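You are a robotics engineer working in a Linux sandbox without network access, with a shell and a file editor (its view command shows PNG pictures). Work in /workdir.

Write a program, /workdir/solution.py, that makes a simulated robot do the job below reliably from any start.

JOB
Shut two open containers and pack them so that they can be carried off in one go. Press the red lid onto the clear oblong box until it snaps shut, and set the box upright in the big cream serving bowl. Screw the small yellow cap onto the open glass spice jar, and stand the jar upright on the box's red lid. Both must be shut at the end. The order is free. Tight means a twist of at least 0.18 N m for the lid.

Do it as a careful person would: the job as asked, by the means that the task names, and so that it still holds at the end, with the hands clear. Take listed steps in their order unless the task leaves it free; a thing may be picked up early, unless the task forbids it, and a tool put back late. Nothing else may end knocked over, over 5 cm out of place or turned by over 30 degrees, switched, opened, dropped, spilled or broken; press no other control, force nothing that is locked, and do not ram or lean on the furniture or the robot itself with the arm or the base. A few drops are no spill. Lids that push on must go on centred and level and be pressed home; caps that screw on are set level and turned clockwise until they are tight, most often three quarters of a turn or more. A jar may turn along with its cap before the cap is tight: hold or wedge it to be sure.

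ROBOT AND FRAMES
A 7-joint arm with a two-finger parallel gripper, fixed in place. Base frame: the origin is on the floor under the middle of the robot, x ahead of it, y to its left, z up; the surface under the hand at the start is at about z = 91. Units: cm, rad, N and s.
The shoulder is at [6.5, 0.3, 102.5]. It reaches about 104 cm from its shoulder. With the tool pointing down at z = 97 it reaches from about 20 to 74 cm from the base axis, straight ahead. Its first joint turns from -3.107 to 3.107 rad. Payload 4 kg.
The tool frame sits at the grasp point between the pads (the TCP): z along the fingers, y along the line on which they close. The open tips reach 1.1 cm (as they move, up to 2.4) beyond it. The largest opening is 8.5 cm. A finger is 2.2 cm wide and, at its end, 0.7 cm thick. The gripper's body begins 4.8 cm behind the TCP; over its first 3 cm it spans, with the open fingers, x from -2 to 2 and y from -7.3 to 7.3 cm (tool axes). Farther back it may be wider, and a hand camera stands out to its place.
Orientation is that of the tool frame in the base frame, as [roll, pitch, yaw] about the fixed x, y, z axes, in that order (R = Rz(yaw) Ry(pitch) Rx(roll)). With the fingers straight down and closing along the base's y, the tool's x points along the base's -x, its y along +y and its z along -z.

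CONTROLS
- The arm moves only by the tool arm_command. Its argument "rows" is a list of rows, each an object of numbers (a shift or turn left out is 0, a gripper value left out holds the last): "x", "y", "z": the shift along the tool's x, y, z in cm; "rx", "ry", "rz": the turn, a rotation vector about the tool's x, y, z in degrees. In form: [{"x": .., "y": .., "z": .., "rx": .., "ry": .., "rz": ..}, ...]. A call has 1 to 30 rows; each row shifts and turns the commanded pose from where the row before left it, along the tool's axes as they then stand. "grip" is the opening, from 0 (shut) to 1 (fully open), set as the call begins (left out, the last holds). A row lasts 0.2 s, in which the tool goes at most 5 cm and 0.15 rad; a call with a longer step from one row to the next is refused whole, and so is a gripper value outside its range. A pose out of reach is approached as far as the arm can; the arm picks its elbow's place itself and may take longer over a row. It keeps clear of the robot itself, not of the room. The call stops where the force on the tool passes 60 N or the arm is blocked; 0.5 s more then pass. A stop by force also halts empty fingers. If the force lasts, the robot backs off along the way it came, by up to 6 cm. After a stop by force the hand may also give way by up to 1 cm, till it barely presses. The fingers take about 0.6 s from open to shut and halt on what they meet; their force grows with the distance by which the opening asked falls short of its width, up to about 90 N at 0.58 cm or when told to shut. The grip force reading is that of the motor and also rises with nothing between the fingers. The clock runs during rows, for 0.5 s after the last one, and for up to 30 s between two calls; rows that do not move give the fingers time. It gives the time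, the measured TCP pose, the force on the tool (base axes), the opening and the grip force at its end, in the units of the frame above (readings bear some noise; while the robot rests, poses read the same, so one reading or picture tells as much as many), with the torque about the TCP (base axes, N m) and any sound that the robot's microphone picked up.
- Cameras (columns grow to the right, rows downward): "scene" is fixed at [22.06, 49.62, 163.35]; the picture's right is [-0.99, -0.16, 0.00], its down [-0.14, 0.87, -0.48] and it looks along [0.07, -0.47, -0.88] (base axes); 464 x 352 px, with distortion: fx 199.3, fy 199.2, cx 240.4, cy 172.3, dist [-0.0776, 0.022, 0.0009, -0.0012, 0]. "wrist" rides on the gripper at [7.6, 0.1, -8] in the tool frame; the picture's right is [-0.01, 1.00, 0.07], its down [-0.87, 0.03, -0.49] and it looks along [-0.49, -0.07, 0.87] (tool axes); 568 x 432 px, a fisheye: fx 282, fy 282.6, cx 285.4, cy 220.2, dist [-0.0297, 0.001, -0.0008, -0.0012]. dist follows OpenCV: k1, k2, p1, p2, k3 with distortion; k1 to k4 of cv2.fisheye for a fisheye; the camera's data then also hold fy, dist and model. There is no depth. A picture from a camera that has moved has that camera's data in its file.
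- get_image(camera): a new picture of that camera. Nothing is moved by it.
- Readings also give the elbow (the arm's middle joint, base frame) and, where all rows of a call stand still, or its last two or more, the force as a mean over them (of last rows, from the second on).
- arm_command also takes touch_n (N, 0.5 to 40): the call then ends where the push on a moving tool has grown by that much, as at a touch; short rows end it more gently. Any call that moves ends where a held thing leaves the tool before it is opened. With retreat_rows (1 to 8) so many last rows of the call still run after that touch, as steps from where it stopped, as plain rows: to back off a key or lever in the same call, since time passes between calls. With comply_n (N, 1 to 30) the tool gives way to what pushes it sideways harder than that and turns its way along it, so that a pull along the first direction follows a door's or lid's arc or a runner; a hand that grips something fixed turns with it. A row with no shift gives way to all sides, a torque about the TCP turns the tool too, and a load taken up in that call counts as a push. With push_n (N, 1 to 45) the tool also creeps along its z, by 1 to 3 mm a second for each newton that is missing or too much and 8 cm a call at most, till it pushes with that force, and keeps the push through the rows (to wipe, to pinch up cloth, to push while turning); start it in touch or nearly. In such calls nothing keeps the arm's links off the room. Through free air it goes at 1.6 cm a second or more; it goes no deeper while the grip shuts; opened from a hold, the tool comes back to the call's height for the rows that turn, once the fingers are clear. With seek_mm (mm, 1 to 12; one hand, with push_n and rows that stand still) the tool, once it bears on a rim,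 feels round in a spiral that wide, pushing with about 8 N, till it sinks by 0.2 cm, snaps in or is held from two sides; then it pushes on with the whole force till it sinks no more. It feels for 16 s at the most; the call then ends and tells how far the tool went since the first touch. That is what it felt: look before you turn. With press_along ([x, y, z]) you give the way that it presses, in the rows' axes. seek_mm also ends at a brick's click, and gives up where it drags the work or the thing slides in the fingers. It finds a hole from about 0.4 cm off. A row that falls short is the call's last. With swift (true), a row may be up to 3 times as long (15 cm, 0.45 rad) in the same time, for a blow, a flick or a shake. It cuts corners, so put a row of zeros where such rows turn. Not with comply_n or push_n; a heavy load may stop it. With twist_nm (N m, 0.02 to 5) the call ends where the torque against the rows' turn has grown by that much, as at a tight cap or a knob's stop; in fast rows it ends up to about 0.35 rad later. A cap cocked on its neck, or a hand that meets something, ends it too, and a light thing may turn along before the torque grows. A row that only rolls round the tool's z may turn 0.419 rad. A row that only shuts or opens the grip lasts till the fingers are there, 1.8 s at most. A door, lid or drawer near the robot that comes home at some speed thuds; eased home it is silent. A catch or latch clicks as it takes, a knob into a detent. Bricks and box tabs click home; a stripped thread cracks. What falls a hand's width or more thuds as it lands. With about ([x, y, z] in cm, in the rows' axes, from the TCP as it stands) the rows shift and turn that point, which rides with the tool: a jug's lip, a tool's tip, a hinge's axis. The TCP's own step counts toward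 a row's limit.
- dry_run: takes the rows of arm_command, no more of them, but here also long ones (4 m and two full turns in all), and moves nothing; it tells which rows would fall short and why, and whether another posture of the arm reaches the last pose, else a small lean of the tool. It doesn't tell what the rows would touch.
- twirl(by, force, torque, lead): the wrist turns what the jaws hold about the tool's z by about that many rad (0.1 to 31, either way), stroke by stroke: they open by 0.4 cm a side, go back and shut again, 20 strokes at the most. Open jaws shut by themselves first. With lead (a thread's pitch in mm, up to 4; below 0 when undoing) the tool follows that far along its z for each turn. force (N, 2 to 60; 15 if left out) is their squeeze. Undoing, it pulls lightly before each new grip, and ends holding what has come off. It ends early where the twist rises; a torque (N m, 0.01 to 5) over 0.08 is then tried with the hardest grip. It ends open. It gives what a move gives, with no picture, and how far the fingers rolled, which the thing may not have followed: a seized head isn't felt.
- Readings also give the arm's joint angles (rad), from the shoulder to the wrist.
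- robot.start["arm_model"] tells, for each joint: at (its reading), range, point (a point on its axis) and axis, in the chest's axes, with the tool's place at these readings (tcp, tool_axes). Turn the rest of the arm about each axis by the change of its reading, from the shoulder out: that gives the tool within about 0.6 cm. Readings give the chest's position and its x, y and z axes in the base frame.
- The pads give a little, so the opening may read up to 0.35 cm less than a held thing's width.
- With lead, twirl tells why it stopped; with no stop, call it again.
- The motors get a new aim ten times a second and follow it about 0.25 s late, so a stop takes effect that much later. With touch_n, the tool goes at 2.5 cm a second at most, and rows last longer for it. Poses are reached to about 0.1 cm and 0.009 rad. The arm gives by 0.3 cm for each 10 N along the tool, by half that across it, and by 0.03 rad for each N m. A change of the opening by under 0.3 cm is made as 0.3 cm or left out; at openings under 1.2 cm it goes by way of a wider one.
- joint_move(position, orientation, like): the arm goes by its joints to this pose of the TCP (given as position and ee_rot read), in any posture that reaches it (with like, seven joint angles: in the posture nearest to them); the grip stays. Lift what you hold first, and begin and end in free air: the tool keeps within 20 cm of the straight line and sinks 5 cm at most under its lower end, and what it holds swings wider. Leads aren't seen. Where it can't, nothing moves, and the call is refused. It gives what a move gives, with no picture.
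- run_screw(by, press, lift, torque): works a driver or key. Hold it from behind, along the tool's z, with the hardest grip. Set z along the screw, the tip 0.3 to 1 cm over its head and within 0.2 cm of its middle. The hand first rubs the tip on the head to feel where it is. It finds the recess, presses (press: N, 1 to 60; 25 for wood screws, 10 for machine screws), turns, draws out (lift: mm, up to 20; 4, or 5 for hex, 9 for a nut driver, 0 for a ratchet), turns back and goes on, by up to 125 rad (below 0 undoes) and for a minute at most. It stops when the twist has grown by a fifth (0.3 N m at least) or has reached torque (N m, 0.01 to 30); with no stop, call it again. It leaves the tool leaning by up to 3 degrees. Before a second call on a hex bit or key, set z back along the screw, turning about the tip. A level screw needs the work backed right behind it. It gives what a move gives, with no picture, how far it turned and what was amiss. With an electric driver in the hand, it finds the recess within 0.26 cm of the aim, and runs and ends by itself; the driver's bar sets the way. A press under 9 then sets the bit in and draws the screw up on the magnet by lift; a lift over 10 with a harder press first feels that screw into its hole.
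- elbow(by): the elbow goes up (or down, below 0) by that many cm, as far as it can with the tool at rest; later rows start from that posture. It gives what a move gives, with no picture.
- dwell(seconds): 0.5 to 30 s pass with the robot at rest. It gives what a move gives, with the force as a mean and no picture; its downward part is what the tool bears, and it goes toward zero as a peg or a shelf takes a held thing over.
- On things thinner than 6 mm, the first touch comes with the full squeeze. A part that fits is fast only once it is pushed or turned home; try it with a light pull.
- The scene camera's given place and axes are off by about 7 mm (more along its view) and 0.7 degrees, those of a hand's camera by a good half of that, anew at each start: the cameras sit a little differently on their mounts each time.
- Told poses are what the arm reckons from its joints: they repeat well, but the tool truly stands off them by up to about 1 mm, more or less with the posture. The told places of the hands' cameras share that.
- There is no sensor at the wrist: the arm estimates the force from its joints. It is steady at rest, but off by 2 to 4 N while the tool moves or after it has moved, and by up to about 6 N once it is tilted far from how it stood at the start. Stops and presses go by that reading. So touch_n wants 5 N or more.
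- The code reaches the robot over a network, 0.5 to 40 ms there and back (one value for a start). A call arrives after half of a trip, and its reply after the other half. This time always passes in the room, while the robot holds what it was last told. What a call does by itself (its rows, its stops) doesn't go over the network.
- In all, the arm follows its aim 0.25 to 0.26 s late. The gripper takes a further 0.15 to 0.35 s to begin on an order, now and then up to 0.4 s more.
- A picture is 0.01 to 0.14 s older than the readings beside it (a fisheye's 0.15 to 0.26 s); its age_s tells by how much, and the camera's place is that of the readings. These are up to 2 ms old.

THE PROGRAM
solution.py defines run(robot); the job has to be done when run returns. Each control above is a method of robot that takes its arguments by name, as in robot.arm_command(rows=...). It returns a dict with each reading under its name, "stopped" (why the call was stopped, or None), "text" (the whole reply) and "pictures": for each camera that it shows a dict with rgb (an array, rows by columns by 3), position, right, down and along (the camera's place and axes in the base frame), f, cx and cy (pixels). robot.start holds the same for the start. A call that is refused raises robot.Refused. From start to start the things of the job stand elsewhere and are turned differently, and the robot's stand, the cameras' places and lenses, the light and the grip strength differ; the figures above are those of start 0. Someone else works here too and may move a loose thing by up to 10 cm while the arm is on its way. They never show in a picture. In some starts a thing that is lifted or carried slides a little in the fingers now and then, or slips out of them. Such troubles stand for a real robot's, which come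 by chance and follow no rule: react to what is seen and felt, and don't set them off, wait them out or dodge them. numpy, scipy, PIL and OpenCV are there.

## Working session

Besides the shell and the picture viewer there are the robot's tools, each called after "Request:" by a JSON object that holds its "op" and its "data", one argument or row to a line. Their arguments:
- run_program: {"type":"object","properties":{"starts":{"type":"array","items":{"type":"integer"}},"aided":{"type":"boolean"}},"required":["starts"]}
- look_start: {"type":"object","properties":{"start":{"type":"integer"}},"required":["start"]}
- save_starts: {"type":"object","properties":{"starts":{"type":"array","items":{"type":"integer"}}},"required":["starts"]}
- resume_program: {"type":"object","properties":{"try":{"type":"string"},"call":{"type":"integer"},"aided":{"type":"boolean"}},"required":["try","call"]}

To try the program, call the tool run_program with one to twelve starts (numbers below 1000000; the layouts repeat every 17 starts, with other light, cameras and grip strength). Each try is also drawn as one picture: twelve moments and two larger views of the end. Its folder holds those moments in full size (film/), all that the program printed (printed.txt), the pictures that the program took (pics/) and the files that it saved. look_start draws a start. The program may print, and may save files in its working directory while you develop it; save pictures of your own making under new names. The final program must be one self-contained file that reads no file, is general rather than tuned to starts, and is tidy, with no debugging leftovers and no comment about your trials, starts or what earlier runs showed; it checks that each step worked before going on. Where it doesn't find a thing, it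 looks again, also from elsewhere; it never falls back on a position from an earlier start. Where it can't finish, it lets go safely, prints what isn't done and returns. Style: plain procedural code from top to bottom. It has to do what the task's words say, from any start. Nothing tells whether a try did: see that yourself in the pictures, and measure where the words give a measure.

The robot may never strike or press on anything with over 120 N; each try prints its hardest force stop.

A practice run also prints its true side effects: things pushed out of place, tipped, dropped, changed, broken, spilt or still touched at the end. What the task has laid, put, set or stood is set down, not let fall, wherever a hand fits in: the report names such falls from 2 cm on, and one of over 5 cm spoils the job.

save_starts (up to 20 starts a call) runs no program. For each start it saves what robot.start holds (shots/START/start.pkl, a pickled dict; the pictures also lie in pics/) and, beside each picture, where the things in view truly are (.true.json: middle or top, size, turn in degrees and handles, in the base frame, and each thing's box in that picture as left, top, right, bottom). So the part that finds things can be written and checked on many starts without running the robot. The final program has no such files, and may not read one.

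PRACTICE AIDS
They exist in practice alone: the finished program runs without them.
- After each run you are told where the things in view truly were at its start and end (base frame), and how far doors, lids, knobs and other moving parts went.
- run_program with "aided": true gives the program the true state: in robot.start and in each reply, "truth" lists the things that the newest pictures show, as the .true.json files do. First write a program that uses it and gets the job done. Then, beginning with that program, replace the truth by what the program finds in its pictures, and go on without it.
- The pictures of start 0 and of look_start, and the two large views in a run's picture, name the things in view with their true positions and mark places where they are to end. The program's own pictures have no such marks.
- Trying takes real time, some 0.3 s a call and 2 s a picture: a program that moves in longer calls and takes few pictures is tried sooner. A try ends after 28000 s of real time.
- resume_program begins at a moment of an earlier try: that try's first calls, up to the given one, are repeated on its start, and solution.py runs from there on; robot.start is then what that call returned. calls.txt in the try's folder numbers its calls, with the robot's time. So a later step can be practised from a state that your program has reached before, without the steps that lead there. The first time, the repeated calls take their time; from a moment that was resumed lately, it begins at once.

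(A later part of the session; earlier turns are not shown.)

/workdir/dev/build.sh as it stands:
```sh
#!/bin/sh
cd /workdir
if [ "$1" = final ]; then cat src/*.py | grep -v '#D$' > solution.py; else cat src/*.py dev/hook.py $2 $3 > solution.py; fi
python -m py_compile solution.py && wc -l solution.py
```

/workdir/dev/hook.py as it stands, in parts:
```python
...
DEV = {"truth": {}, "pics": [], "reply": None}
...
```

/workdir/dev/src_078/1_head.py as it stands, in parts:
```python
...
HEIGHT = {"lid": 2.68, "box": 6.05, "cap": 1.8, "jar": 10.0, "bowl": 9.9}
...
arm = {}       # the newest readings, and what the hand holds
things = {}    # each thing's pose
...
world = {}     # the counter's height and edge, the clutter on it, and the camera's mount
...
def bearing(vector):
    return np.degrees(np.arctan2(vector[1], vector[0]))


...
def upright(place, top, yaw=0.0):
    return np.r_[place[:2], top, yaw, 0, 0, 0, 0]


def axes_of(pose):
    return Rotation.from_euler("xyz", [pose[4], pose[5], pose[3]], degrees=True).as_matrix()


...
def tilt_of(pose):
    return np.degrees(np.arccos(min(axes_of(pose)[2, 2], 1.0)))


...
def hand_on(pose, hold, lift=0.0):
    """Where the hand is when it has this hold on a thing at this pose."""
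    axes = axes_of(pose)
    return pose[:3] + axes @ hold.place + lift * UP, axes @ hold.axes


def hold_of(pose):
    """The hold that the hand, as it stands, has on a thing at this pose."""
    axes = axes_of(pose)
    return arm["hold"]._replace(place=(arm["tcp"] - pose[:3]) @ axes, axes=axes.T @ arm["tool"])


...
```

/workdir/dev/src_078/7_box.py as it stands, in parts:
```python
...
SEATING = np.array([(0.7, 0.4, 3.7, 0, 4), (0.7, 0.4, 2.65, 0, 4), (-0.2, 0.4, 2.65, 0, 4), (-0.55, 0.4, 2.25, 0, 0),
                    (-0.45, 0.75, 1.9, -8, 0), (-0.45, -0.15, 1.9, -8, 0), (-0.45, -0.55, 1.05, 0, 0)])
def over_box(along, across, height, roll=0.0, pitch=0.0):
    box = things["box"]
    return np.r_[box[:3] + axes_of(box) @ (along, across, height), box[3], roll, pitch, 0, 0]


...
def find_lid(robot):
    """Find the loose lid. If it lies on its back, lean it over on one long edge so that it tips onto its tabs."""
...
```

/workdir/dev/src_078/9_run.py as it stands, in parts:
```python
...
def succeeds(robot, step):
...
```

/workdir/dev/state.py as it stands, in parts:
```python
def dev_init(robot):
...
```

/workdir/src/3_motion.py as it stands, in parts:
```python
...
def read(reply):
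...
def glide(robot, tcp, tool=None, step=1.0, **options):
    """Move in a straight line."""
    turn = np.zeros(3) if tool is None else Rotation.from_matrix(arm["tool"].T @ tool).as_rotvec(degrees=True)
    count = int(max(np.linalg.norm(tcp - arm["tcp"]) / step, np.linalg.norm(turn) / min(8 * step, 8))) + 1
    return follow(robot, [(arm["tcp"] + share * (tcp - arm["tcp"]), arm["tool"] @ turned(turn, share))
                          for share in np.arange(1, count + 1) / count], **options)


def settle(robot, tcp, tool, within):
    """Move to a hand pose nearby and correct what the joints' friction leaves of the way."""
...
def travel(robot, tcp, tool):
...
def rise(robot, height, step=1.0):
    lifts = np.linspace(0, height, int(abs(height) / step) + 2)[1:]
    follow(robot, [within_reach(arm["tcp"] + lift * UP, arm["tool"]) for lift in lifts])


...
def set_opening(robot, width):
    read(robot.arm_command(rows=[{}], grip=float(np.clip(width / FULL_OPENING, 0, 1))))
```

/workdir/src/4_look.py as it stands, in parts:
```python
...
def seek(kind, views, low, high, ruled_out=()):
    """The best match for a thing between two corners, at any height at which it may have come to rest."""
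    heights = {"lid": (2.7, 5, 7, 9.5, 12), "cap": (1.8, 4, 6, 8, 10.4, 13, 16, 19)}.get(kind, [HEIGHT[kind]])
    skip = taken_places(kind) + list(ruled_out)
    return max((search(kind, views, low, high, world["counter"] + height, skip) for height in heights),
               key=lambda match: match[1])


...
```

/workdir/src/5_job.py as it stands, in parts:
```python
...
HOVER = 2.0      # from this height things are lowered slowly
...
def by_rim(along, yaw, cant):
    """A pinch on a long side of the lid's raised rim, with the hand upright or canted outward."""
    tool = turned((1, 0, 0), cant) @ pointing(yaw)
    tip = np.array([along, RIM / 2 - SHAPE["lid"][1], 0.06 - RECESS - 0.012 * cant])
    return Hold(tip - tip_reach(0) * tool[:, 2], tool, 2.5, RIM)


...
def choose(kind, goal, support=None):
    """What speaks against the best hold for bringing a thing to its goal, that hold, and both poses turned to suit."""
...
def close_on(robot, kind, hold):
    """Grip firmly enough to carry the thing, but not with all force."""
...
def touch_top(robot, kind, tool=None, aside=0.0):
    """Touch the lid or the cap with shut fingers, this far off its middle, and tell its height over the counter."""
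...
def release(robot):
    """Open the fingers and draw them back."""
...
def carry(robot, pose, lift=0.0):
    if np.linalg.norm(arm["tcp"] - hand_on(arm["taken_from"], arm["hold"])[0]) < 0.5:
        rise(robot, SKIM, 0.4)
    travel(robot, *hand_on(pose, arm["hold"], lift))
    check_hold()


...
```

```bash
cd /workdir && grep -v -E "tumbled|spot" runs/084_start204/log.txt | sed -n 1,62p | sed -E 's/stopped in row ([0-9]+): the force on the tool chan/stop\1/' | cut -c1-215
```

```text
   MOVED box [61.9, -0.1, 94.0] -18.0 -> [60.3, 0.1, 94.0] -179.0 0 t 1035.6 tcp [ 59.12   4.67 102.82]
   MOVED jar [51.0, 14.9, 96.0] -179.0 -> [48.9, 14.8, 96.0] -164.0 0 t 1035.6 tcp [ 59.12   4.67 102.82]
   MOVED lid [49.5, 41.2, 92.8] -108.0 -> [59.5, 0.3, 100.0] -179.0 4 t 1035.6 tcp [ 59.12   4.67 102.82]
   MOVED cap [51.0, 14.9, 100.4] -132.0 -> [48.9, 14.8, 100.4] -117.0 0 t 1035.6 tcp [ 59.12   4.67 102.82]
   MOVED bowl [57.6, -26.8, 96.0] 74.0 -> [57.2, -29.6, 96.0] 69.0 0 t 1035.6 tcp [ 59.12   4.67 102.82]
  released t 1045.6 [59.56  3.73 10.53] F [-0.7, 0.7, -0.8] Mz -0.19 w 2.49 q7 1 [0.   0.01] ('box', [59.7, -0.6, 94.0], -179.0, 0) ('lid', [59.7, -0.6, 97.0], -179.0, 0) 
 #3 refine share 1.00 lid [59.72 -0.61 97.93] err [ 0.02 -0.01  0.03 -0.22] [-0.05  0.2   0.14  0.06] tilt 0
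   choose lid [3.6, 15.7, 3.6, 15.7, 4.2, 16.3, 4.5, 16.7, 4.6, 16.7, 4.2, 16.3]
 #4 refine share 1.00 lid [59.56 -0.81 98.04] err [ 0.15  0.21  0.14 -0.34] [-2.29  0.11  0.23  0.03] tilt 0
  touch lid 6.91 t 1071.2 [59.71 -0.52  8.88] F [-0.7, -0.4, 2.5] Mz -0.01 w 0.0 q7 6 [-0.  0.] ('box', [59.7, -0.6, 94.0], -179.0, 0) ('lid', [59.7, -0.6, 97.0], -179.0, 0) stop26
   gripped lid 1.2 1.2 30.5
 #5 in hand share 0.97 lid [ 59.79  -0.74 101.72] err [-0.19  0.05  0.12 -0.36] [ 0.15 -0.91  0.    0.  ] tilt 1
 #5    expected lid [ 59.66  -0.59 101.46] err [-0.06 -0.11 -0.14 -0.2 ] [ 0.09 -0.23  0.    0.  ] tilt 1
   SLID lid [ 0.05 -0.01  0.89] tilt 0 t 1089.3 w 0.69
   !! t 1089.3 ['stopped in row 29: the force on the tool passed its limit at 60 N (the readings are from after the stop); the commanded pose is now the measured one']
 #7 refine share 1.00 lid [60.08 -0.39 98.09] err [ 0.02 -0.01  0.19 -0.36] [ 0.62 -0.18  0.06  0.01] tilt 0
   choose lid [2.9, 15.5, 2.9, 14.4, 3.5, 16.1, 3.9, 15.4, 3.9, 16.5, 3.5, 15.0]
 #8 refine share 1.00 lid [59.99 -0.56 98.2 ] err [ 0.11  0.16  0.3  -0.47] [-2.21  0.16  0.22  0.03] tilt 0
  touch lid 6.90 t 1121.1 [60.08 -0.45  8.87] F [0.2, 0.4, 2.5] Mz 0.13 w 0.0 q7 4 [-0. -0.] ('box', [60.1, -0.4, 94.0], -179.0, 0) ('lid', [60.1, -0.4, 97.0], -179.0, 0) stop29
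   gripped lid 1.2 1.2 30.3
 #9 in hand share 0.97 lid [ 59.86  -0.87 101.64] err [-0.16  0.17  0.24  0.08] [-0.37 -0.47  0.    0.  ] tilt 0
 #9    expected lid [ 59.69  -0.69 101.42] err [ 0.01 -0.01  0.02  0.2 ] [-0.03 -0.11  0.    0.  ] tilt 0
  released t 1142.0 [59.48  2.84 10.48] F [0.5, 0.7, -1.7] Mz -0.24 w 2.49 q7 1 [0.   0.01] ('box', [59.7, -1.5, 94.0], -179.0, 0) ('lid', [59.7, -1.5, 97.0], -179.0, 0) 
 #12 refine share 1.00 lid [59.7  -1.53 98.05] err [-0.   -0.03  0.15  0.11] [-0.    0.18  0.09  0.04] tilt 0
   choose lid [3.1, 15.1, 3.1, 15.2, 3.7, 15.7, 4.0, 16.1, 4.1, 16.1, 3.7, 15.8]
 #13 refine share 1.00 lid [59.67 -1.72 98.12] err [0.03 0.22 0.22 0.04] [-2.22 -0.43  0.18  0.06] tilt 0
  touch lid 6.91 t 1168.1 [59.74 -1.56  8.88] F [-0.5, 1.0, 1.3] Mz 0.09 w 0.0 q7 4 [ 0. -0.] ('box', [59.7, -1.5, 94.0], -179.0, 0) ('lid', [59.7, -1.5, 97.0], -179.0, 0) stop28
   gripped lid 1.2 1.2 30.6
 #14 in hand share 0.98 lid [ 59.7   -1.65 101.67] err [-0.19  0.15  0.17 -0.37] [ 0.22 -0.55  0.    0.  ] tilt 0
 #14    expected lid [ 59.62  -1.5  101.44] err [-0.12 -0.   -0.06 -0.2 ] [ 0.21 -0.06  0.    0.  ] tilt 0
   SLID lid [-0.04  0.44  0.38] tilt 4 t 1187.4 w 0.87
   !! t 1187.4 ['stopped in row 17: the held thing left the tool; the commanded pose is now the measured one']
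 #16 refine share 1.00 lid [60.2  -3.11 98.63] err [-0.09  0.22 -1.27 -0.52] [-11.95  -2.33   0.13   0.04] tilt 12
CHECK tilted lid [60.2  -3.11 98.63] 12 {'name': 'lid', 'centre': [60.1, -2.9, 97.7], 'size': [17.0, 9.8, 1.7], 'yaw': -178.0, 'tilt': 12, 'foot_top_z': [95.6, 99.9]}
   choose lid [3.9, 15.1, 0.5, 10.0, 4.2, 15.4, 1.5, 11.2, 5.3, 16.5, 1.1, 10.5]
 #17 refine share 1.00 lid [60.2  -3.33 98.83] err [-0.09  0.44 -1.07 -0.63] [-14.7   -2.2    0.16   0.05] tilt 12
  touch lid 7.33 t 1219.9 [60.27 -1.07  9.76] F [0.2, 0.5, 3.5] Mz -0.03 w 0.0 q7 10 [-0.04 -0.21] ('box', [60.0, -1.6, 94.0], -179.0, 0) ('lid', [60.2, -2.9, 97.9], -179.0, 0) stop30
   gripped lid 1.2 0.99 0.1
 #19 refine share 1.00 lid [59.89 -3.51 98.55] err [-0.01 -0.21 -1.15 -0.12] [12.42 -1.31  0.13  0.05] tilt 12
CHECK tilted lid [59.89 -3.51 98.55] 12 {'name': 'lid', 'centre': [59.9, -3.3, 97.7], 'size': [17.0, 9.8, 1.7], 'yaw': 178.0, 'tilt': 12, 'foot_top_z': [95.6, 99.7]}
   choose lid [4.1, 14.9, 0.5, 10.1, 5.0, 15.9, 1.5, 11.1, 4.8, 15.6, 1.1, 10.8]
 #20 refine share 1.00 lid [59.88 -3.74 98.75] err [ 0.    0.44 -0.95 -0.22] [-14.83   1.48   0.17   0.04] tilt 12
  touch lid 7.28 t 1262.1 [59.93 -1.54  9.72] F [0.0, 0.3, 2.8] Mz 0.13 w 0.0 q7 9 [ 0.02 -0.22] ('box', [60.0, -1.7, 94.0], -179.0, 0) ('lid', [60.0, -3.3, 97.9], 178.0, 0) stop30
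   gripped lid 1.2 0.99 0.0
 #22 refine share 1.00 lid [59.9  -4.1  98.44] err [ 0.01 -0.2  -1.26 -0.42] [13.4  -0.89  0.14  0.06] tilt 13
CHECK tilted lid [59.9  -4.1  98.44] 13 {'name': 'lid', 'centre': [59.9, -3.9, 97.6], 'size': [17.0, 9.8, 1.7], 'yaw': 178.0, 'tilt': 13, 'foot_top_z': [95.5, 99.7]}
   choose lid [4.2, 16.3, 0.6, 10.1, 5.0, 17.3, 1.6, 11.1, 4.9, 16.9, 1.2, 10.8]
 #23 refine share 1.00 lid [59.85 -4.31 98.71] err [ 0.03  0.41 -0.99 -0.53] [-15.8    1.11   0.16   0.03] tilt 13
  touch lid 7.24 t 1300.2 [59.99 -2.17  9.71] F [0.4, 0.5, 2.5] Mz 0.08 w 0.0 q7 9 [ 0.01 -0.23] ('box', [60.0, -1.9, 94.0], -179.0, 0) ('lid', [59.9, -4.0, 97.9], 178.0, 0) stop30
   gripped lid 1.2 0.99 0.1
 #25 refine share 1.00 lid [60.02 -4.72 98.27] err [-0.02  0.22 -1.13 -0.35] [-13.25  -0.45   0.14   0.05] tilt 13
CHECK tilted lid [60.02 -4.72 98.27] 13 {'name': 'lid', 'centre': [60.0, -4.5, 97.4], 'size': [17.0, 9.8, 1.7], 'yaw': 179.0, 'tilt': 13, 'foot_top_z': [95.5, 99.4]}
   choose lid [4.1, 17.1, 0.6, 10.1, 4.8, 18.0, 1.6, 11.1, 5.1, 17.7, 1.2, 10.7]
 #26 refine share 1.00 lid [60.02 -4.96 98.53] err [-0.04  0.46 -0.87 -0.39] [-15.83  -0.35   0.12   0.03] tilt 13
  touch lid 7.24 t 1341.4 [60.1  -2.76  9.72] F [-0.1, 0.5, 1.2] Mz 0.12 w 0.0 q7 9 [-0.   -0.22] ('box', [60.0, -2.0, 94.0], -178.0, 0) ('lid', [60.0, -4.4, 97.4], 179.0, 13) stop26
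   gripped lid 1.2 1.2 29.7
 #27 in hand share 0.98 lid [ 59.92  -1.8  101.68] err [-0.12  0.11  0.28 -0.08] [-0.34 -0.16  0.    0.  ] tilt 0
 #27    expected lid [ 59.66  -1.65 101.4 ] err [ 0.14 -0.05  0.   -0.2 ] [-0.21 -0.11  0.    0.  ] tilt 0
  released t 1363.5 [59.32  2.93 10.72] F [0.8, 0.5, -1.2] Mz -0.07 w 2.49 q7 0 [ 0.   -0.05] ('box', [59.6, -1.0, 94.0], -178.0, 0) ('lid', [59.6, -1.0, 97.0], -178.0, 0) 
 #30 refine share 1.00 lid [59.65 -1.   98.05] err [-0.05  0.    0.15  0.27] [ 0.12 -0.14  0.09  0.04] tilt 0
   choose lid [3.1, 15.1, 3.0, 15.1, 3.7, 15.7, 4.0, 16.0, 4.1, 16.2, 3.6, 15.7]
 #31 refine share 1.00 lid [59.55 -1.2  98.09] err [0.06 0.2  0.19 0.13] [-2.33  0.22  0.23  0.02] tilt 0
```

```bash
cd /workdir && cat > dev/x17.py <<'EOF'

def pinch_var(robot, hold, var):
    lid = things["lid"]
    h = touch_top(robot, "lid", hand_on(lid, hold)[1], -2.4 if tilt_of(lid) > 2 and var == "aside" else 0.0)
    if var == "two" and tilt_of(lid) > 2:
        middle = lid[:3].copy(); rise(robot, HOVER)
        drop = h - touch_top(robot, "lid", hand_on(lid, hold)[1], -2.4)
        lid[:3], lid[4] = middle, lid[4] + np.degrees(drop / 2.4)
    tcp, tool = hand_on(things["lid"], hold)
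    glide(robot, arm["tcp"] - 1.2 * tool[:, 2])
    set_opening(robot, hold.opening)
    settle(robot, tcp - tool[:, 2], tool, 0.1)
    settle(robot, tcp, tool, (0.12, 0.12, 0.03))
    close_on(robot, "lid", hold)

def dev_run(robot):
    T, out = dev_init(robot)
    hold = by_rim(0, 180, 0); side = -1
    stages = SEATING * (1, side, 1, side, 1)
    things["box"] = upright(np.array([60.3, 0.1]), world["counter"] + HEIGHT["box"], 180 + bearing(arm["tool"][:, 0]))
    things["box"][:2] += (arm["tcp"] - hand_on(over_box(*stages[0]), hold)[0])[:2]
    arm.update(held="lid", hold=hold, taken_from=things["lid"]); arm["hold"] = hold_of(over_box(*stages[0]))
    things["bowl"][:2] = 57.2, -29.6; things["cap"][:2] = 48.9, 14.8
    rng = np.random.default_rng(0); res = {}
    for n in range(48):
        var = ("aside", "centre", "two")[n % 3]; tag = ""
        try:
            if arm["held"]:
                sg = np.sign(axes_of(things["box"])[1, 1] * (0 - things["box"][1]))
                p = over_box(rng.uniform(-1, 1) * (rng.random() < .5), sg * rng.uniform(.8, 2.8), 2.75); p[3] += rng.normal(0, 4)
                travel(robot, *hand_on(p, arm["hold"], 1)); glide(robot, *hand_on(p, arm["hold"]), 0.3); release(robot)
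            find_lid(robot)
            things["box"] = upright(np.array(T["box"]["centre"]), world["counter"] + HEIGHT["box"], T["box"]["yaw"])
            hold, things["lid"], goal = choose("lid", over_box(0, 0, 1), "box")[1:]
            things["box"][3] = goal[3]
            tag = "%d,%d/%d" % (things["lid"][4], things["lid"][5], T["lid"]["tilt"])
            pinch_var(robot, hold, var)
            carry(robot, over_box(0, 0, 4.4))
            res.setdefault(var, []).append(tag + ":ok")
        except Trouble as t:
            res.setdefault(var, []).append(tag + ":" + str(t)[4:17].replace(" ", "_").upper()); succeeds(robot, let_go); world["mishaps"] = []
        except SystemExit: break
    for k in res: out(k, *res[k])
    DEV["log"].seek(0); open("full.txt", "w").write(DEV["log"].read()); DEV["log"].truncate(0); DEV["log"].seek(0)
EOF
dev/build.sh dev dev/state.py dev/x17.py
```

```text
1730 solution.py
```

Request:
{"op": "resume_program", "data": {
  "try": "078_start204",
  "call": 426,
  "aided": true
}}

```text
start 204: the program ran to its end; ended at 3098 s after 1076 calls; force stops 0; side effects: food box/cap is still touched; picture: runs/085_start204/film.png
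truly, at the start (base frame, cm): food box middle [70.9, 6.1, 94.0], turned -81.0 degrees; serving bowl top [57.6, -26.8, 91.8], turned 74.0 degrees; cumin jar middle [50.4, 13.0, 96.0], turned -9.0 degrees; lid middle [49.5, 41.2, 92.8], turned -108.0 degrees; pepper mill head middle [64.9, 25.2, 105.3], turned to 0.0 degrees (shut 0.0, open 360.0); lid middle [47.0, -0.4, 91.9], turned -37.0 degrees; pepper mill middle [64.9, 25.2, 96.9], turned -47.0 degrees; salt shaker middle [68.6, 18.7, 95.4], turned -56.0 degrees
truly, at the end (base frame, cm): food box middle [53.1, 5.4, 97.8], turned -94.0 degrees; serving bowl top [57.2, -29.6, 91.8], turned 69.0 degrees; cumin jar middle [48.8, 14.9, 96.0], turned -164.0 degrees; lid middle [53.1, 5.4, 100.7], turned -94.0 degrees; lid middle [48.8, 14.9, 100.4], turned -117.0 degrees; salt shaker middle [68.6, 18.7, 95.4], turned -56.0 degrees; pepper mill head middle [65.2, 24.9, 105.3], turned to 0.0 degrees (shut 0.0, open 360.0); pepper mill middle [65.2, 24.9, 96.9], turned -44.0 degrees; serving bowl middle [57.2, -29.6, 96.0], turned 69.0 degrees; potato masher middle [71.2, 41.7, 94.0], turned 104.0 degrees; peeled avocado half middle [91.1, -5.9, 92.9]
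truly, parts that move: pepper mill head turns from 0 (shut) to 360 (open) degrees: 0 at the start, 0 to 0 on the way, 0 at the end; citrus press lever turns from 143 (shut) to 0 (open) degrees: -0 at the start, -0 to -0 on the way, -0 at the end
aside -13,5/14:LID_SLIPPED_O -15,0/16:ok -6,-7/10:ok 0,0/0:ok 0,0/0:ok 0,0/0:ok 0,0/0:ok 0,0/0:ok 0,0/0:ok 0,0/0:ok 0,0/0:ok 0,0/0:ok 0,0/0:ok 0,0/0:ok 0,0/0:ok 0,0/0:ok
centre -14,5/15:ok -15,5/16:ok -9,0/10:ok 0,0/0:ok 0,0/0:ok 0,0/0:ok 0,0/0:ok 0,0/0:ok 0,0/0:ok 0,0/0:ok 0,0/0:ok 0,0/0:ok -6,0/0:LID_SLIPPED_O 0,0/0:ok 0,0/0:ok 0,0/0:ok
two -13,0/14:ok -6,3/7:ok -8,0/9:LID_SLIPPED_O 0,0/0:ok 0,0/0:ok 0,0/0:ok 0,0/0:ok 0,0/0:ok 0,0/0:ok 0,0/0:ok 0,0/0:ok 0,0/0:ok 0,0/0:ok 0,0/0:ok 0,0/0:ok 0,0/0:ok

end t 3098.3 pictures 147 cpu 240
```

```bash
cd /workdir && ls && ls src dev && cat dev/build.sh && diff -r src dev/src_078 && echo same; cat src/9_run.py src/7_box.py
```

```text
__pycache__
dev
pics
runs
shots
solution.py
src
start0
dev:
a.txt
b.txt
base.py
build.sh
cal.pkl
cal.py
cal2.pkl
collect.py
data.py
drop.sh
e.py
e1.py
final_078.py
hook.py
kin.py
lint.py
mont.py
off.py
old_5_job.py
pm.py
rel.py
resume.py
show.png
show.py
slipstat.py
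src_042
src_045
src_048
src_056
src_058
src_060
src_061
src_072
src_073
src_077
src_078
state.py
sub.py
t1.py
t10.py
t11.py
t12.py
t13.py
t14.py
t15.py
t16.py
t17.py
t18.py
t19.py
t2.py
t3.py
t4.py
t4a.txt
t4b.txt
t5.py
t6.py
t7.py
t8.py
t9.py
x1.py
x10.py
x11.py
x12.py
x13.py
x14.py
x14.tpl
x15.py
x16.py
x17.py
x2.py
x3.py
x4.py
x5.py
x6.py
x7.py
x8.py
x9.py

src:
1_head.py
2_vision.py
3_motion.py
4_look.py
5_job.py
6_jar.py
7_box.py
9_run.py
#!/bin/sh
cd /workdir
if [ "$1" = final ]; then cat src/*.py | grep -v '#D$' > solution.py; else cat src/*.py dev/hook.py $2 $3 > solution.py; fi
python -m py_compile solution.py && wc -l solution.py
same


# ---------------------------------------------------------------- packing

def level_box(robot, top):
    """The box swivels in the round bowl: press the high side of its rim down."""
    points, normals = ring("lid")
    axes = axes_of(things["lid"])
    spokes = (points - RIM / 2 * normals) @ axes.T
    place = things["lid"][:3] + spokes[np.argmax(spokes[:, 2] / np.linalg.norm(spokes, axis=1))]
    tool = fingertip(place, "lid")
    set_opening(robot, 0)
    travel(robot, place - tip_reach(0) * tool[:, 2] + HOVER * UP, tool)
    feel(robot, (top - place[2] - HOVER) * UP, 0.15, 15)
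    rise(robot, HOVER)


def by_bowl(kind):
    return apart(things[kind], things["bowl"]) < SHAPE["bowl"][0] + 3


def box_stowed():
    lid = things["lid"]
    height = lid[2] - world["counter"] - BOX_IN_BOWL
    return apart(lid, things["bowl"]) < 2.5 and abs(height - SHUT_BOX) < 1 and tilt_of(lid) < 8


def stow_box(robot):
    top = world["counter"] + BOX_IN_BOWL + SHUT_BOX
    if apart(locate(robot, "bowl"), locate(robot, "lid")) > 2.5:
        hold, things["lid"], goal = choose("lid", upright(things["bowl"], top))[1:]
        pinch_rim(robot, hold)
        see_hold(carry_over(robot, "bowl", upright(things["bowl"], top + 3.0, goal[3])))
        settle(robot, *hand_on(upright(things["bowl"], top + 1.7, goal[3]), arm["hold"]), 0.1)
        feel(robot, -1.5 * UP, 0.15, 10)
        dev_state("down") #D
        release(robot)
        locate(robot, "lid")
    for _ in range(3):
        if tilt_of(things["lid"]) > 5:
            print("CHECK level", tilt_of(things["lid"])) #D
            level_box(robot, top)
            locate(robot, "lid")
    if not box_stowed():
        raise Trouble("the box does not stand upright in the bowl")


def jar_stowed(robot):
    jar, lid = locate(robot, "cap"), things["lid"]
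    return box_stowed() and apart(jar, lid) < 2 and tilt_of(jar) < TIPPED and jar[2] > lid[2] + SHUT_JAR - 2


def stow_jar(robot):
    """Stand the jar on the box. If it has fallen into the bowl, unpack both and begin anew."""
    if by_bowl("cap"):
        lid = locate(robot, "lid")
        if tilt_of(lid) > TIPPED or (locate(robot, "cap")[2] < lid[2] and by_bowl("cap")):
            make_handy(robot, "lid")
    if jar_stowed(robot):
        return
    if tilt_of(things["cap"]) > TIPPED or by_bowl("cap") or not box_stowed():
        find_cap(robot)
        if by_bowl("cap"):
            make_handy(robot, "cap")
        stow_box(robot)
    top = things["lid"][2] - RECESS + SHUT_JAR
    hold, things["cap"], goal = choose("cap", upright(things["lid"], top), "lid")[1:]
    reach_round(robot, "cap", hold)
    close_on(robot, "cap", hold)
    carry_over(robot, "lid", upright(things["lid"], top + 3.0, goal[3]))
    lower(robot, upright(things["lid"], top, goal[3]))
    release(robot)
    if not jar_stowed(robot):
        raise Trouble("the jar does not stand on the lid")


STEPS = ((take_stock, "find the things"), (feel_counter, "feel the counter's height"),
         (lay_cap, "set the cap on the jar"), (screw_down, "screw the cap down"), (tighten, "tighten the cap"),
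         (shut_box, "shut the box"), (stow_box, "set the box in the bowl"), (stow_jar, "stand the jar on the box"))


def succeeds(robot, step):
    try:
        step(robot)
        return True
    except (Trouble, robot.Refused) as trouble:
        print("TROUBLE", step.__name__, trouble); dev_state("trouble") #D
        print(f"Trouble in {step.__name__}: {trouble}")
        return False


def run(robot):
    arm.update(held=None)
    tall.update(HEIGHT)
    world.update(counter=91.0, mount=np.zeros(6), gold=0.9, clutter=np.zeros((0, 3)),
                 mishaps=[], snapped=False, tight=False)
    read(robot.start)
    steps, failures = list(STEPS), 0
    while steps and failures < 8:
        if succeeds(robot, steps[0][0]):
            steps, failures = steps[1:], 0
        else:
            failures += 1
            for way_out in (let_go, let_go, let_go_here):
                if succeeds(robot, way_out):
                    break
            succeeds(robot, unwind)
    succeeds(robot, unwind)
    undone = [name for step, name in STEPS if (step, name) in steps or step is tighten and not world["tight"]]
    print("Not done: " + ", ".join(undone) if undone else "Done.")


# ---------------------------------------------------------------- the box

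# The lid's way onto the box: along, across, its top over the box's, roll and pitch. The lid has hardly any play,
# so first an end tab and then one side of the skirt hook over the light box and draw it into line.
SEATING = np.array([(0.7, 0.4, 3.7, 0, 4), (0.7, 0.4, 2.65, 0, 4), (-0.2, 0.4, 2.65, 0, 4), (-0.55, 0.4, 2.25, 0, 0),
                    (-0.45, 0.75, 1.9, -8, 0), (-0.45, -0.15, 1.9, -8, 0), (-0.45, -0.55, 1.05, 0, 0)])


def over_box(along, across, height, roll=0.0, pitch=0.0):
    box = things["box"]
    return np.r_[box[:3] + axes_of(box) @ (along, across, height), box[3], roll, pitch, 0, 0]


def beside_box():
    """A pose of the lid from which the camera sees the box past it."""
    for across in (4.5, 3.5, 2.5, 1.5):
        pose = over_box(0, across, 4.4, 8)
        if room_for("lid", pose, obstacles("lid", "box")) > 1.5:
            break
    return pose


def lid_on_back(robot):
    """Whether the loose lid lies on its back. Its two faces look much alike, so a lid that seems too low is felt."""
    lid = locate(robot, "lid")
    if tilt_of(lid) < 5 and lid[2] < world["counter"] + HEIGHT["lid"] - 0.45:
        if touch_top(robot, "lid") < SKIRT:
            things["lid"] = overturned(upright(lid, world["counter"] + SKIRT, lid[3]), SKIRT)
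        rise(robot, 2 * HOVER)
    return tilt_of(things["lid"]) > 90


def find_lid(robot):
    """Find the loose lid. If it lies on its back, lean it over on one long edge so that it tips onto its tabs."""
    for attempt in range(4):
        if not lid_on_back(robot):
            return things["lid"]
        on_back = overturned(handy_place("lid", things["lid"]), HEIGHT["lid"])
        on_edge = [np.r_[on_back[:2], world["counter"] + 5.1, yaw, 68, 0, 0, 0] for yaw in range(0, 360, 30)]
        bring(robot, "lid", [(12 + 20 * attempt, on_back)] + [(0, pose) for pose in on_edge])
    raise Trouble("the lid does not turn over")


def lay_lid(robot):
    hold, things["lid"], goal = choose("lid", over_box(0, 0, 1), "box")[1:]
    things["box"][3] = goal[3]
    pinch_rim(robot, hold)
    world["snapped"] = False
    see_hold(carry_over(robot, "box", beside_box()))
    side = -np.sign(axes_of(things["box"])[:, 1] @ (things["box"][:3] - SHOULDER))
    stages = SEATING * (1, side, 1, side, 1)
    settle(robot, *hand_on(over_box(*stages[0]), arm["hold"]), 0.08)
    path = np.vstack([np.linspace(a, b, 6)[1:] for a, b in zip(stages, stages[1:])])
    caught = follow(robot, [hand_on(over_box(*stage), arm["hold"]) for stage in path], touch_n=12)
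    dev_fit(caught) #D
    check_hold()
    if caught and not world["snapped"]:
        raise Trouble("the lid does not go onto the box")
    release(robot)
    things["box"][:2], things["lid"][2] = things["lid"][:2], world["counter"] + SHUT_BOX


def lid_lies_right(robot):
    """Whether the lid lies level with its skirt down round the box. The fingers stay on it if it does."""
    if abs(things["lid"][2] - world["counter"] - SHUT_BOX) > 1 or tilt_of(things["lid"]) > 2:
        return False
    if abs(touch_top(robot, "lid") - SHUT_BOX) < 0.38:
        return True
    rise(robot, HOVER)
    return False


def shut_box(robot):
    lid = find_lid(robot)
    if apart(lid, things["box"]) > 12 or lid[2] < world["counter"] + HEIGHT["lid"] + 1:
        locate(robot, "box")
        if unhandy("box"):
            make_handy(robot, "box")
    if not lid_lies_right(robot):
        lay_lid(robot)
        if not lid_lies_right(robot):
            raise Trouble("the lid lies askew on the box")
    for force in (25, 45, 45):
        read(robot.arm_command(rows=[{}] * 8, push_n=force, press_along=(-UP @ arm["tool"]).tolist()))
        dev_state("pressed") #D
        if world["snapped"]:
            break
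    else:
        raise Trouble("the lid did not snap shut")
    ease_off(robot)
    rise(robot, HOVER)
    tall["lid"], things["lid"][2] = SHUT_BOX, world["counter"] + SHUT_BOX
    del things["box"]
```

```bash
cd /workdir && dev/build.sh final && diff solution.py dev/final_078.py && echo identical; cat src/5_job.py
```

```text
1569 solution.py
identical


# ---------------------------------------------------------------- taking and putting

HOVER = 2.0      # from this height things are lowered slowly
SKIM = 1.0       # the open jar is carried this low, so that it can't fall over and spill
SQUEEZE = 0.3    # by this much the opening falls short of a carried thing's width


def by_cap(lean=0.0, depth=0.9, camera=1):
    """A hold on the cap, this far under its top, with the camera over the leaning hand or under it."""
    tool = pointing(90 - 90 * camera, camera * lean)
    return Hold(-depth * UP - 1.65 * tool[:, 2], tool, 6.0, 3.85)


def by_body(lean=0.0):
    """A hold on the glass jar, with its top clear of the gripper's links."""
    tool = pointing(0, lean)
    return Hold(-(3.1 + lean / 50) * UP - 0.8 * (lean / 90) ** 2 * tool[:, 2], tool, 7.5, 4.25)


def by_rim(along, yaw, cant):
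    """A pinch on a long side of the lid's raised rim, with the hand upright or canted outward."""
    tool = turned((1, 0, 0), cant) @ pointing(yaw)
    tip = np.array([along, RIM / 2 - SHAPE["lid"][1], 0.06 - RECESS - 0.012 * cant])
    return Hold(tip - tip_reach(0) * tool[:, 2], tool, 2.5, RIM)


def by_tab(lean, end):
    """A hold on an end tab of the lid that lies on its back."""
    tool = turned((1, 0, 0), 180) @ pointing(90, lean)
    tip = np.array([end * SHAPE["lid"][0], -0.02 * lean, -0.95 - 1.1 * np.sin(np.radians(lean))])
    return Hold(tip - tip_reach(0) * tool[:, 2], tool, 2.5, 0.35)


BY_CAP = by_cap()


def holds_on(kind):
    """The holds by which a thing can be carried, each with what speaks against it."""
    if kind == "lid" and tilt_of(things[kind]) > 90:
        return [(0.0, by_tab(lean, end)) for lean in (0, 30, 60) for end in (1, -1)]
    if kind == "lid":
        return [(0.3 * abs(along) + 0.4 * cant, by_rim(along, yaw, cant))
                for along, yaw, cant in product((0, -2, 2), (0, 180), (0, 20))]
    if kind == "box":
        walls = (((0, -4.1, -0.3), 0), ((7.7, 0, -0.3), 90))
        return [(0.01 * (lean + yaw), Hold(np.array(place), pointing(yaw + turn, lean), 3.0, 0.6))
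                for place, yaw in walls for turn in (0, 180) for lean in (0, 15, 30)]
    if tall[kind] == HEIGHT["cap"]:
        return [(0.04 * abs(lean), by_cap(lean, 0.9 - 0.011 * abs(lean))) for lean in (0, -18, 18, 50)]
    holds = [(0.01 * abs(lean - 30), by_body(lean)) for lean in range(15, 91, 15)]
    return holds + [(2.0, by_cap(lean)) for lean in (0, 30, 60, 90) if kind == "cap"]


def handiest(pose, every, hold, points, lift=HOVER):
    """Of a thing's like-looking turns, the one that suits this hold best, with what speaks against it."""
    options = []
    for turn in range(0, 360, every):
        alike = pose_from(pose[:3], axes_of(pose) @ turned(UP, turn))
        tcp, tool = hand_on(alike, hold)
        towards_edge = max(tcp[0] - alike[0], 0) * (hold.width == RIM)
        cost = awkwardness(alike, hold, points, lift) + 0.002 * abs(posture(tcp, tool)[2]) + 0.1 * towards_edge
        options.append((cost, alike))
    return min(options, key=lambda option: option[0])


def choose(kind, goal, support=None):
    """What speaks against the best hold for bringing a thing to its goal, that hold, and both poses turned to suit."""
    every, options = ALIKE[kind], []
    for cost, hold in holds_on(kind):
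        taking, start = handiest(things[kind], every, hold, obstacles(kind))
        putting, end = handiest(goal, every, hold, obstacles(kind, support), 2 * HOVER)
        options.append((cost + taking + putting, hold, start, end))
    print("   choose", kind, [round(float(o[0]), 1) for o in options]) #D
    return min(options, key=lambda option: option[0])


def close_on(robot, kind, hold):
    """Grip firmly enough to carry the thing, but not with all force."""
    if hold.width != RIM:
        set_opening(robot, 0)
        if abs(arm["width"] - hold.width) > 0.35:
            raise Trouble(f"the fingers missed the {kind}")
        hold = hold._replace(width=arm["width"])
        set_opening(robot, hold.width + 0.4)
    set_opening(robot, hold.width - SQUEEZE)
    arm.update(held=kind, hold=hold, taken_from=things[kind].copy())
    print("   gripped", kind, hold.width, arm["width"], DEV["reply"]["grasp_force"]) #D
    check_hold()


def gripping():
    return arm["width"] > arm["hold"].width - 0.6 * SQUEEZE


def check_hold():
    if not gripping():
        raise Trouble(f"the {arm['held']} slipped out of the fingers")


def fingertip(place, *without):
    """Tool axes, as near to upright as the arm reaches, with which to press on a place."""
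    above, options = upright(place, place[2] + tip_reach(0), bearing(arm["tool"][:, 0])), []
    for lean in (0, 6, 12, 20):
        hold = Hold(np.zeros(3), pointing(0, lean), 0.0, 0.0)
        cost, pose = handiest(above, 15, hold, obstacles(*without))
        options.append((cost + 0.1 * lean, hand_on(pose, hold)[1]))
    return min(options, key=lambda option: option[0])[1]


def touch_top(robot, kind, tool=None, aside=0.0):
    """Touch the lid or the cap with shut fingers, this far off its middle, and tell its height over the counter."""
    pose, (_, across, normal) = things[kind], axes_of(things[kind]).T
    tool = fingertip(pose, kind, "box") if tool is None else tool
    place = pose[:3] + aside * across - RECESS * (kind == "lid") * normal
    tcp = place - tip_reach(0) * tool[:, 2] + np.abs(normal @ tool) @ (1.1, 0.7, 0) * normal
    set_opening(robot, 0)
    travel(robot, tcp + (HOVER + RECESS) * normal, tool)
    if kind == "lid" and not still_there(kind, snap(robot)):
        raise Trouble("the lid has moved")
    settle(robot, tcp + 1.2 * normal, tool, 0.15)
    if not feel(robot, -2.6 * normal):
        raise Trouble(f"the {kind} was not felt")
    pose[:3] += normal * (normal @ (arm["tcp"] - tcp))
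    dev_state("touch %s %.2f" % (kind, pose[2] - world["counter"])) #D
    return pose[2] - world["counter"]


def pinch_rim(robot, hold):
    """Take the lid by its raised rim. The rim is so low that its height is felt first."""
    touch_top(robot, "lid", hand_on(things["lid"], hold)[1], -2.4 if tilt_of(things["lid"]) > 2 else 0.0)
    tcp, tool = hand_on(things["lid"], hold)
    glide(robot, arm["tcp"] - 1.2 * tool[:, 2])
    set_opening(robot, hold.opening)
    settle(robot, tcp - tool[:, 2], tool, 0.1)
    rocking = 0.2 if tilt_of(things["lid"]) > TIPPED else 0.0
    settle(robot, tcp + rocking * tool[:, 2], tool, (0.12, 0.12, 0.03 + rocking / 2))
    close_on(robot, "lid", hold)


def reach_round(robot, kind, hold):
    """Come down on a thing with open fingers."""
    set_opening(robot, hold.opening)
    tcp, tool = hand_on(things[kind], hold)
    travel(robot, tcp - clear_of(hold) * tool[:, 2], tool)
    if tilt_of(things[kind]) < TIPPED and not still_there(kind, snap(robot)):
        raise Trouble(f"the {kind} has moved")
    if glide(robot, tcp, tool, 0.45, touch_n=10):
        raise Trouble(f"the hand met something on its way to the {kind}")
    settle(robot, tcp, tool, 0.1)


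def release(robot):
    """Open the fingers and draw them back."""
    ease_off(robot)
    pose = held_pose(arm["tcp"], arm["tool"])
    things[arm["held"]], arm["held"] = upright(pose, pose[2], pose[3]), None
    set_opening(robot, arm["hold"].opening)
    glide(robot, *within_reach(arm["tcp"] - clear_of(arm["hold"]) * arm["tool"][:, 2], arm["tool"]))
    dev_state("released") #D


def see_hold(view):
    """Measure how the lid or the cap has slid and swung in the fingers."""
    kind, hold = arm["held"], arm["hold"]
    view = dict(view, open=open_sight(view, arm["tcp"], arm["width"], None))
    pose = held_pose(arm["tcp"], arm["tool"])
    slack = (1, 1, 0.3, 1, 3, 3, 0, 0) if kind == "lid" else (0.2, 0.2, 1, 0, 1, 1, 0, 0)
    found, _, share = fit({kind: pose}, {kind: slack}, [view], (1.5, 0.9, 0.5, 0.3))
    dev_pose("in hand share %.2f" % share[kind], kind, found[kind]); dev_pose("   expected", kind, pose) #D
    if share[kind] < 0.5:
        raise Trouble(f"the {kind} does not sit right in the fingers")
    found[kind][3] = pose[3]
    seen = hold_of(found[kind])
    if kind == "lid":
        arm["hold"] = seen._replace(place=np.r_[seen.place[0], hold.place[1:]])
    else:
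        arm["hold"] = hold._replace(place=np.r_[hold.place[:2], seen.place[2]])


def carry(robot, pose, lift=0.0):
    if np.linalg.norm(arm["tcp"] - hand_on(arm["taken_from"], arm["hold"])[0]) < 0.5:
        rise(robot, SKIM, 0.4)
    travel(robot, *hand_on(pose, arm["hold"], lift))
    check_hold()


def carry_over(robot, kind, pose):
    """Carry the held thing to a pose over another, and see that this one has not been moved meanwhile."""
    carry(robot, pose)
    view = snap(robot)
    if not still_there(kind, view):
        raise Trouble(f"the {kind} has moved")
    return view


def lower(robot, goal):
    """Lower the held thing over its goal till it stands."""
    tcp, tool = hand_on(goal, arm["hold"])
    settle(robot, *within_reach(np.r_[tcp[:2], arm["tcp"][2]], tool), 0.1)
    if not feel(robot, tcp - 2.2 * UP - arm["tcp"], 0.15, 10):
        raise Trouble(f"nothing bears the {arm['held']}")
    dev_state("down") #D
    check_hold()


def put_down(robot, goal):
    kind = arm["held"]
    if tilt_of(held_pose(arm["tcp"], arm["tool"])) > TIPPED:
        rise(robot, max(hand_on(goal, arm["hold"], HOVER)[0][2] - arm["tcp"][2], HOVER))
    carry(robot, goal, SKIM if kind == "jar" else HOVER)
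    lower(robot, goal)
    release(robot)
    things[kind] = goal


def put_back(robot):
    kind = arm["held"]
    put_down(robot, handiest(handy_place(kind, arm["taken_from"]), ALIKE[kind], arm["hold"], obstacles(kind))[1])


def let_go(robot):
    """After trouble, put back what is still held, or note where it fell, and draw the hand clear."""
    read(robot.dwell(seconds=1))
    world["mishaps"].append((arm["tcp"], arm["tool"]))
    ease_off(robot)
    kind = arm["held"]
    if kind and gripping():
        rise(robot, HOVER, 0.4)
        put_back(robot)
        return
    if kind:
        pose = held_pose(arm["tcp"], arm["tool"])
        things[kind], arm["held"] = upright(pose, world["counter"] + tall[kind], pose[3]), None
    set_opening(robot, arm["width"] + 1.5)
    glide(robot, *within_reach(arm["tcp"] - 5 * arm["tool"][:, 2], arm["tool"]), 0.5)


def let_go_here(robot):
    """Where a held thing can't be put back, set it straight down."""
    if arm["held"]:
        feel(robot, (world["counter"] - arm["tcp"][2]) * UP, 0.3, 10)
        release(robot)


def unhandy(kind):
    """Whether a thing stands too far off, or too near the edge, to be worked on."""
    return apart(things[kind], SHOULDER) > 61 or from_edge(things[kind]) < SHAPE[kind][1] + 2.5


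def handy_place(kind, near, drawback=lambda pose: 0):
    """The thing's pose at a near place that is in easy reach and away from the edge and from other things."""
    places, points = world["bare"][::3], obstacles(kind)
    in_the_way = points[:, 2] > world["counter"] + tall[kind] + 1
    if kind == "jar":
        in_the_way |= apart(points, things["cap"]) < 3
    lacks = np.maximum([apart(places, SHOULDER) - 57, SHAPE[kind][0] + 5 - from_edge(places)], 0)
    costs = (lacks ** 2).sum(0) / 2 + 0.25 * apart(places, near)
    best, least = None, np.inf
    for index, turn in product(np.argsort(costs), (0, 30, -30, 60, -60, 90) if ALIKE[kind] == 180 else [0]):
        if costs[index] >= least:
            break
        pose = upright(places[index], world["counter"] + tall[kind], near[3] + turn)
        gaps = outside_of(kind, pose, points)
        lack = (np.where(in_the_way, 9, 5) - gaps).max(initial=0)
        cost = costs[index] + 0.01 * abs(turn) + lack ** 2 / 2 + 10 * crowding(gaps.min())
        if cost < least:
            cost += drawback(pose)
        if cost < least:
            best, least = pose, cost
    return best


def bring(robot, kind, goals):
    """Carry a thing to the easiest of these poses, each given with what speaks against it."""
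    options = [(cost, *choose(kind, goal)) for cost, goal in goals]
    hold, things[kind], goal = min(options, key=lambda option: option[0] + option[1])[2:]
    if hold.width == RIM:
        pinch_rim(robot, hold)
    else:
        reach_round(robot, kind, hold)
        close_on(robot, kind, hold)
    put_down(robot, goal)


def make_handy(robot, kind):
    bring(robot, kind, [(0, handy_place(kind, things[kind]))])
    locate(robot, kind)


def feel_counter(robot):
    """Learn the counter's exact height by touching the lid that stands on it."""
    locate(robot, "lid")
    for _ in range(4):
        error = touch_top(robot, "lid") - HEIGHT["lid"]
        rise(robot, HOVER)
        set_counter(world["counter"] + error)
        if abs(error) < 0.12:
            return
    raise Trouble("no two measures of the lid's height agree")
```

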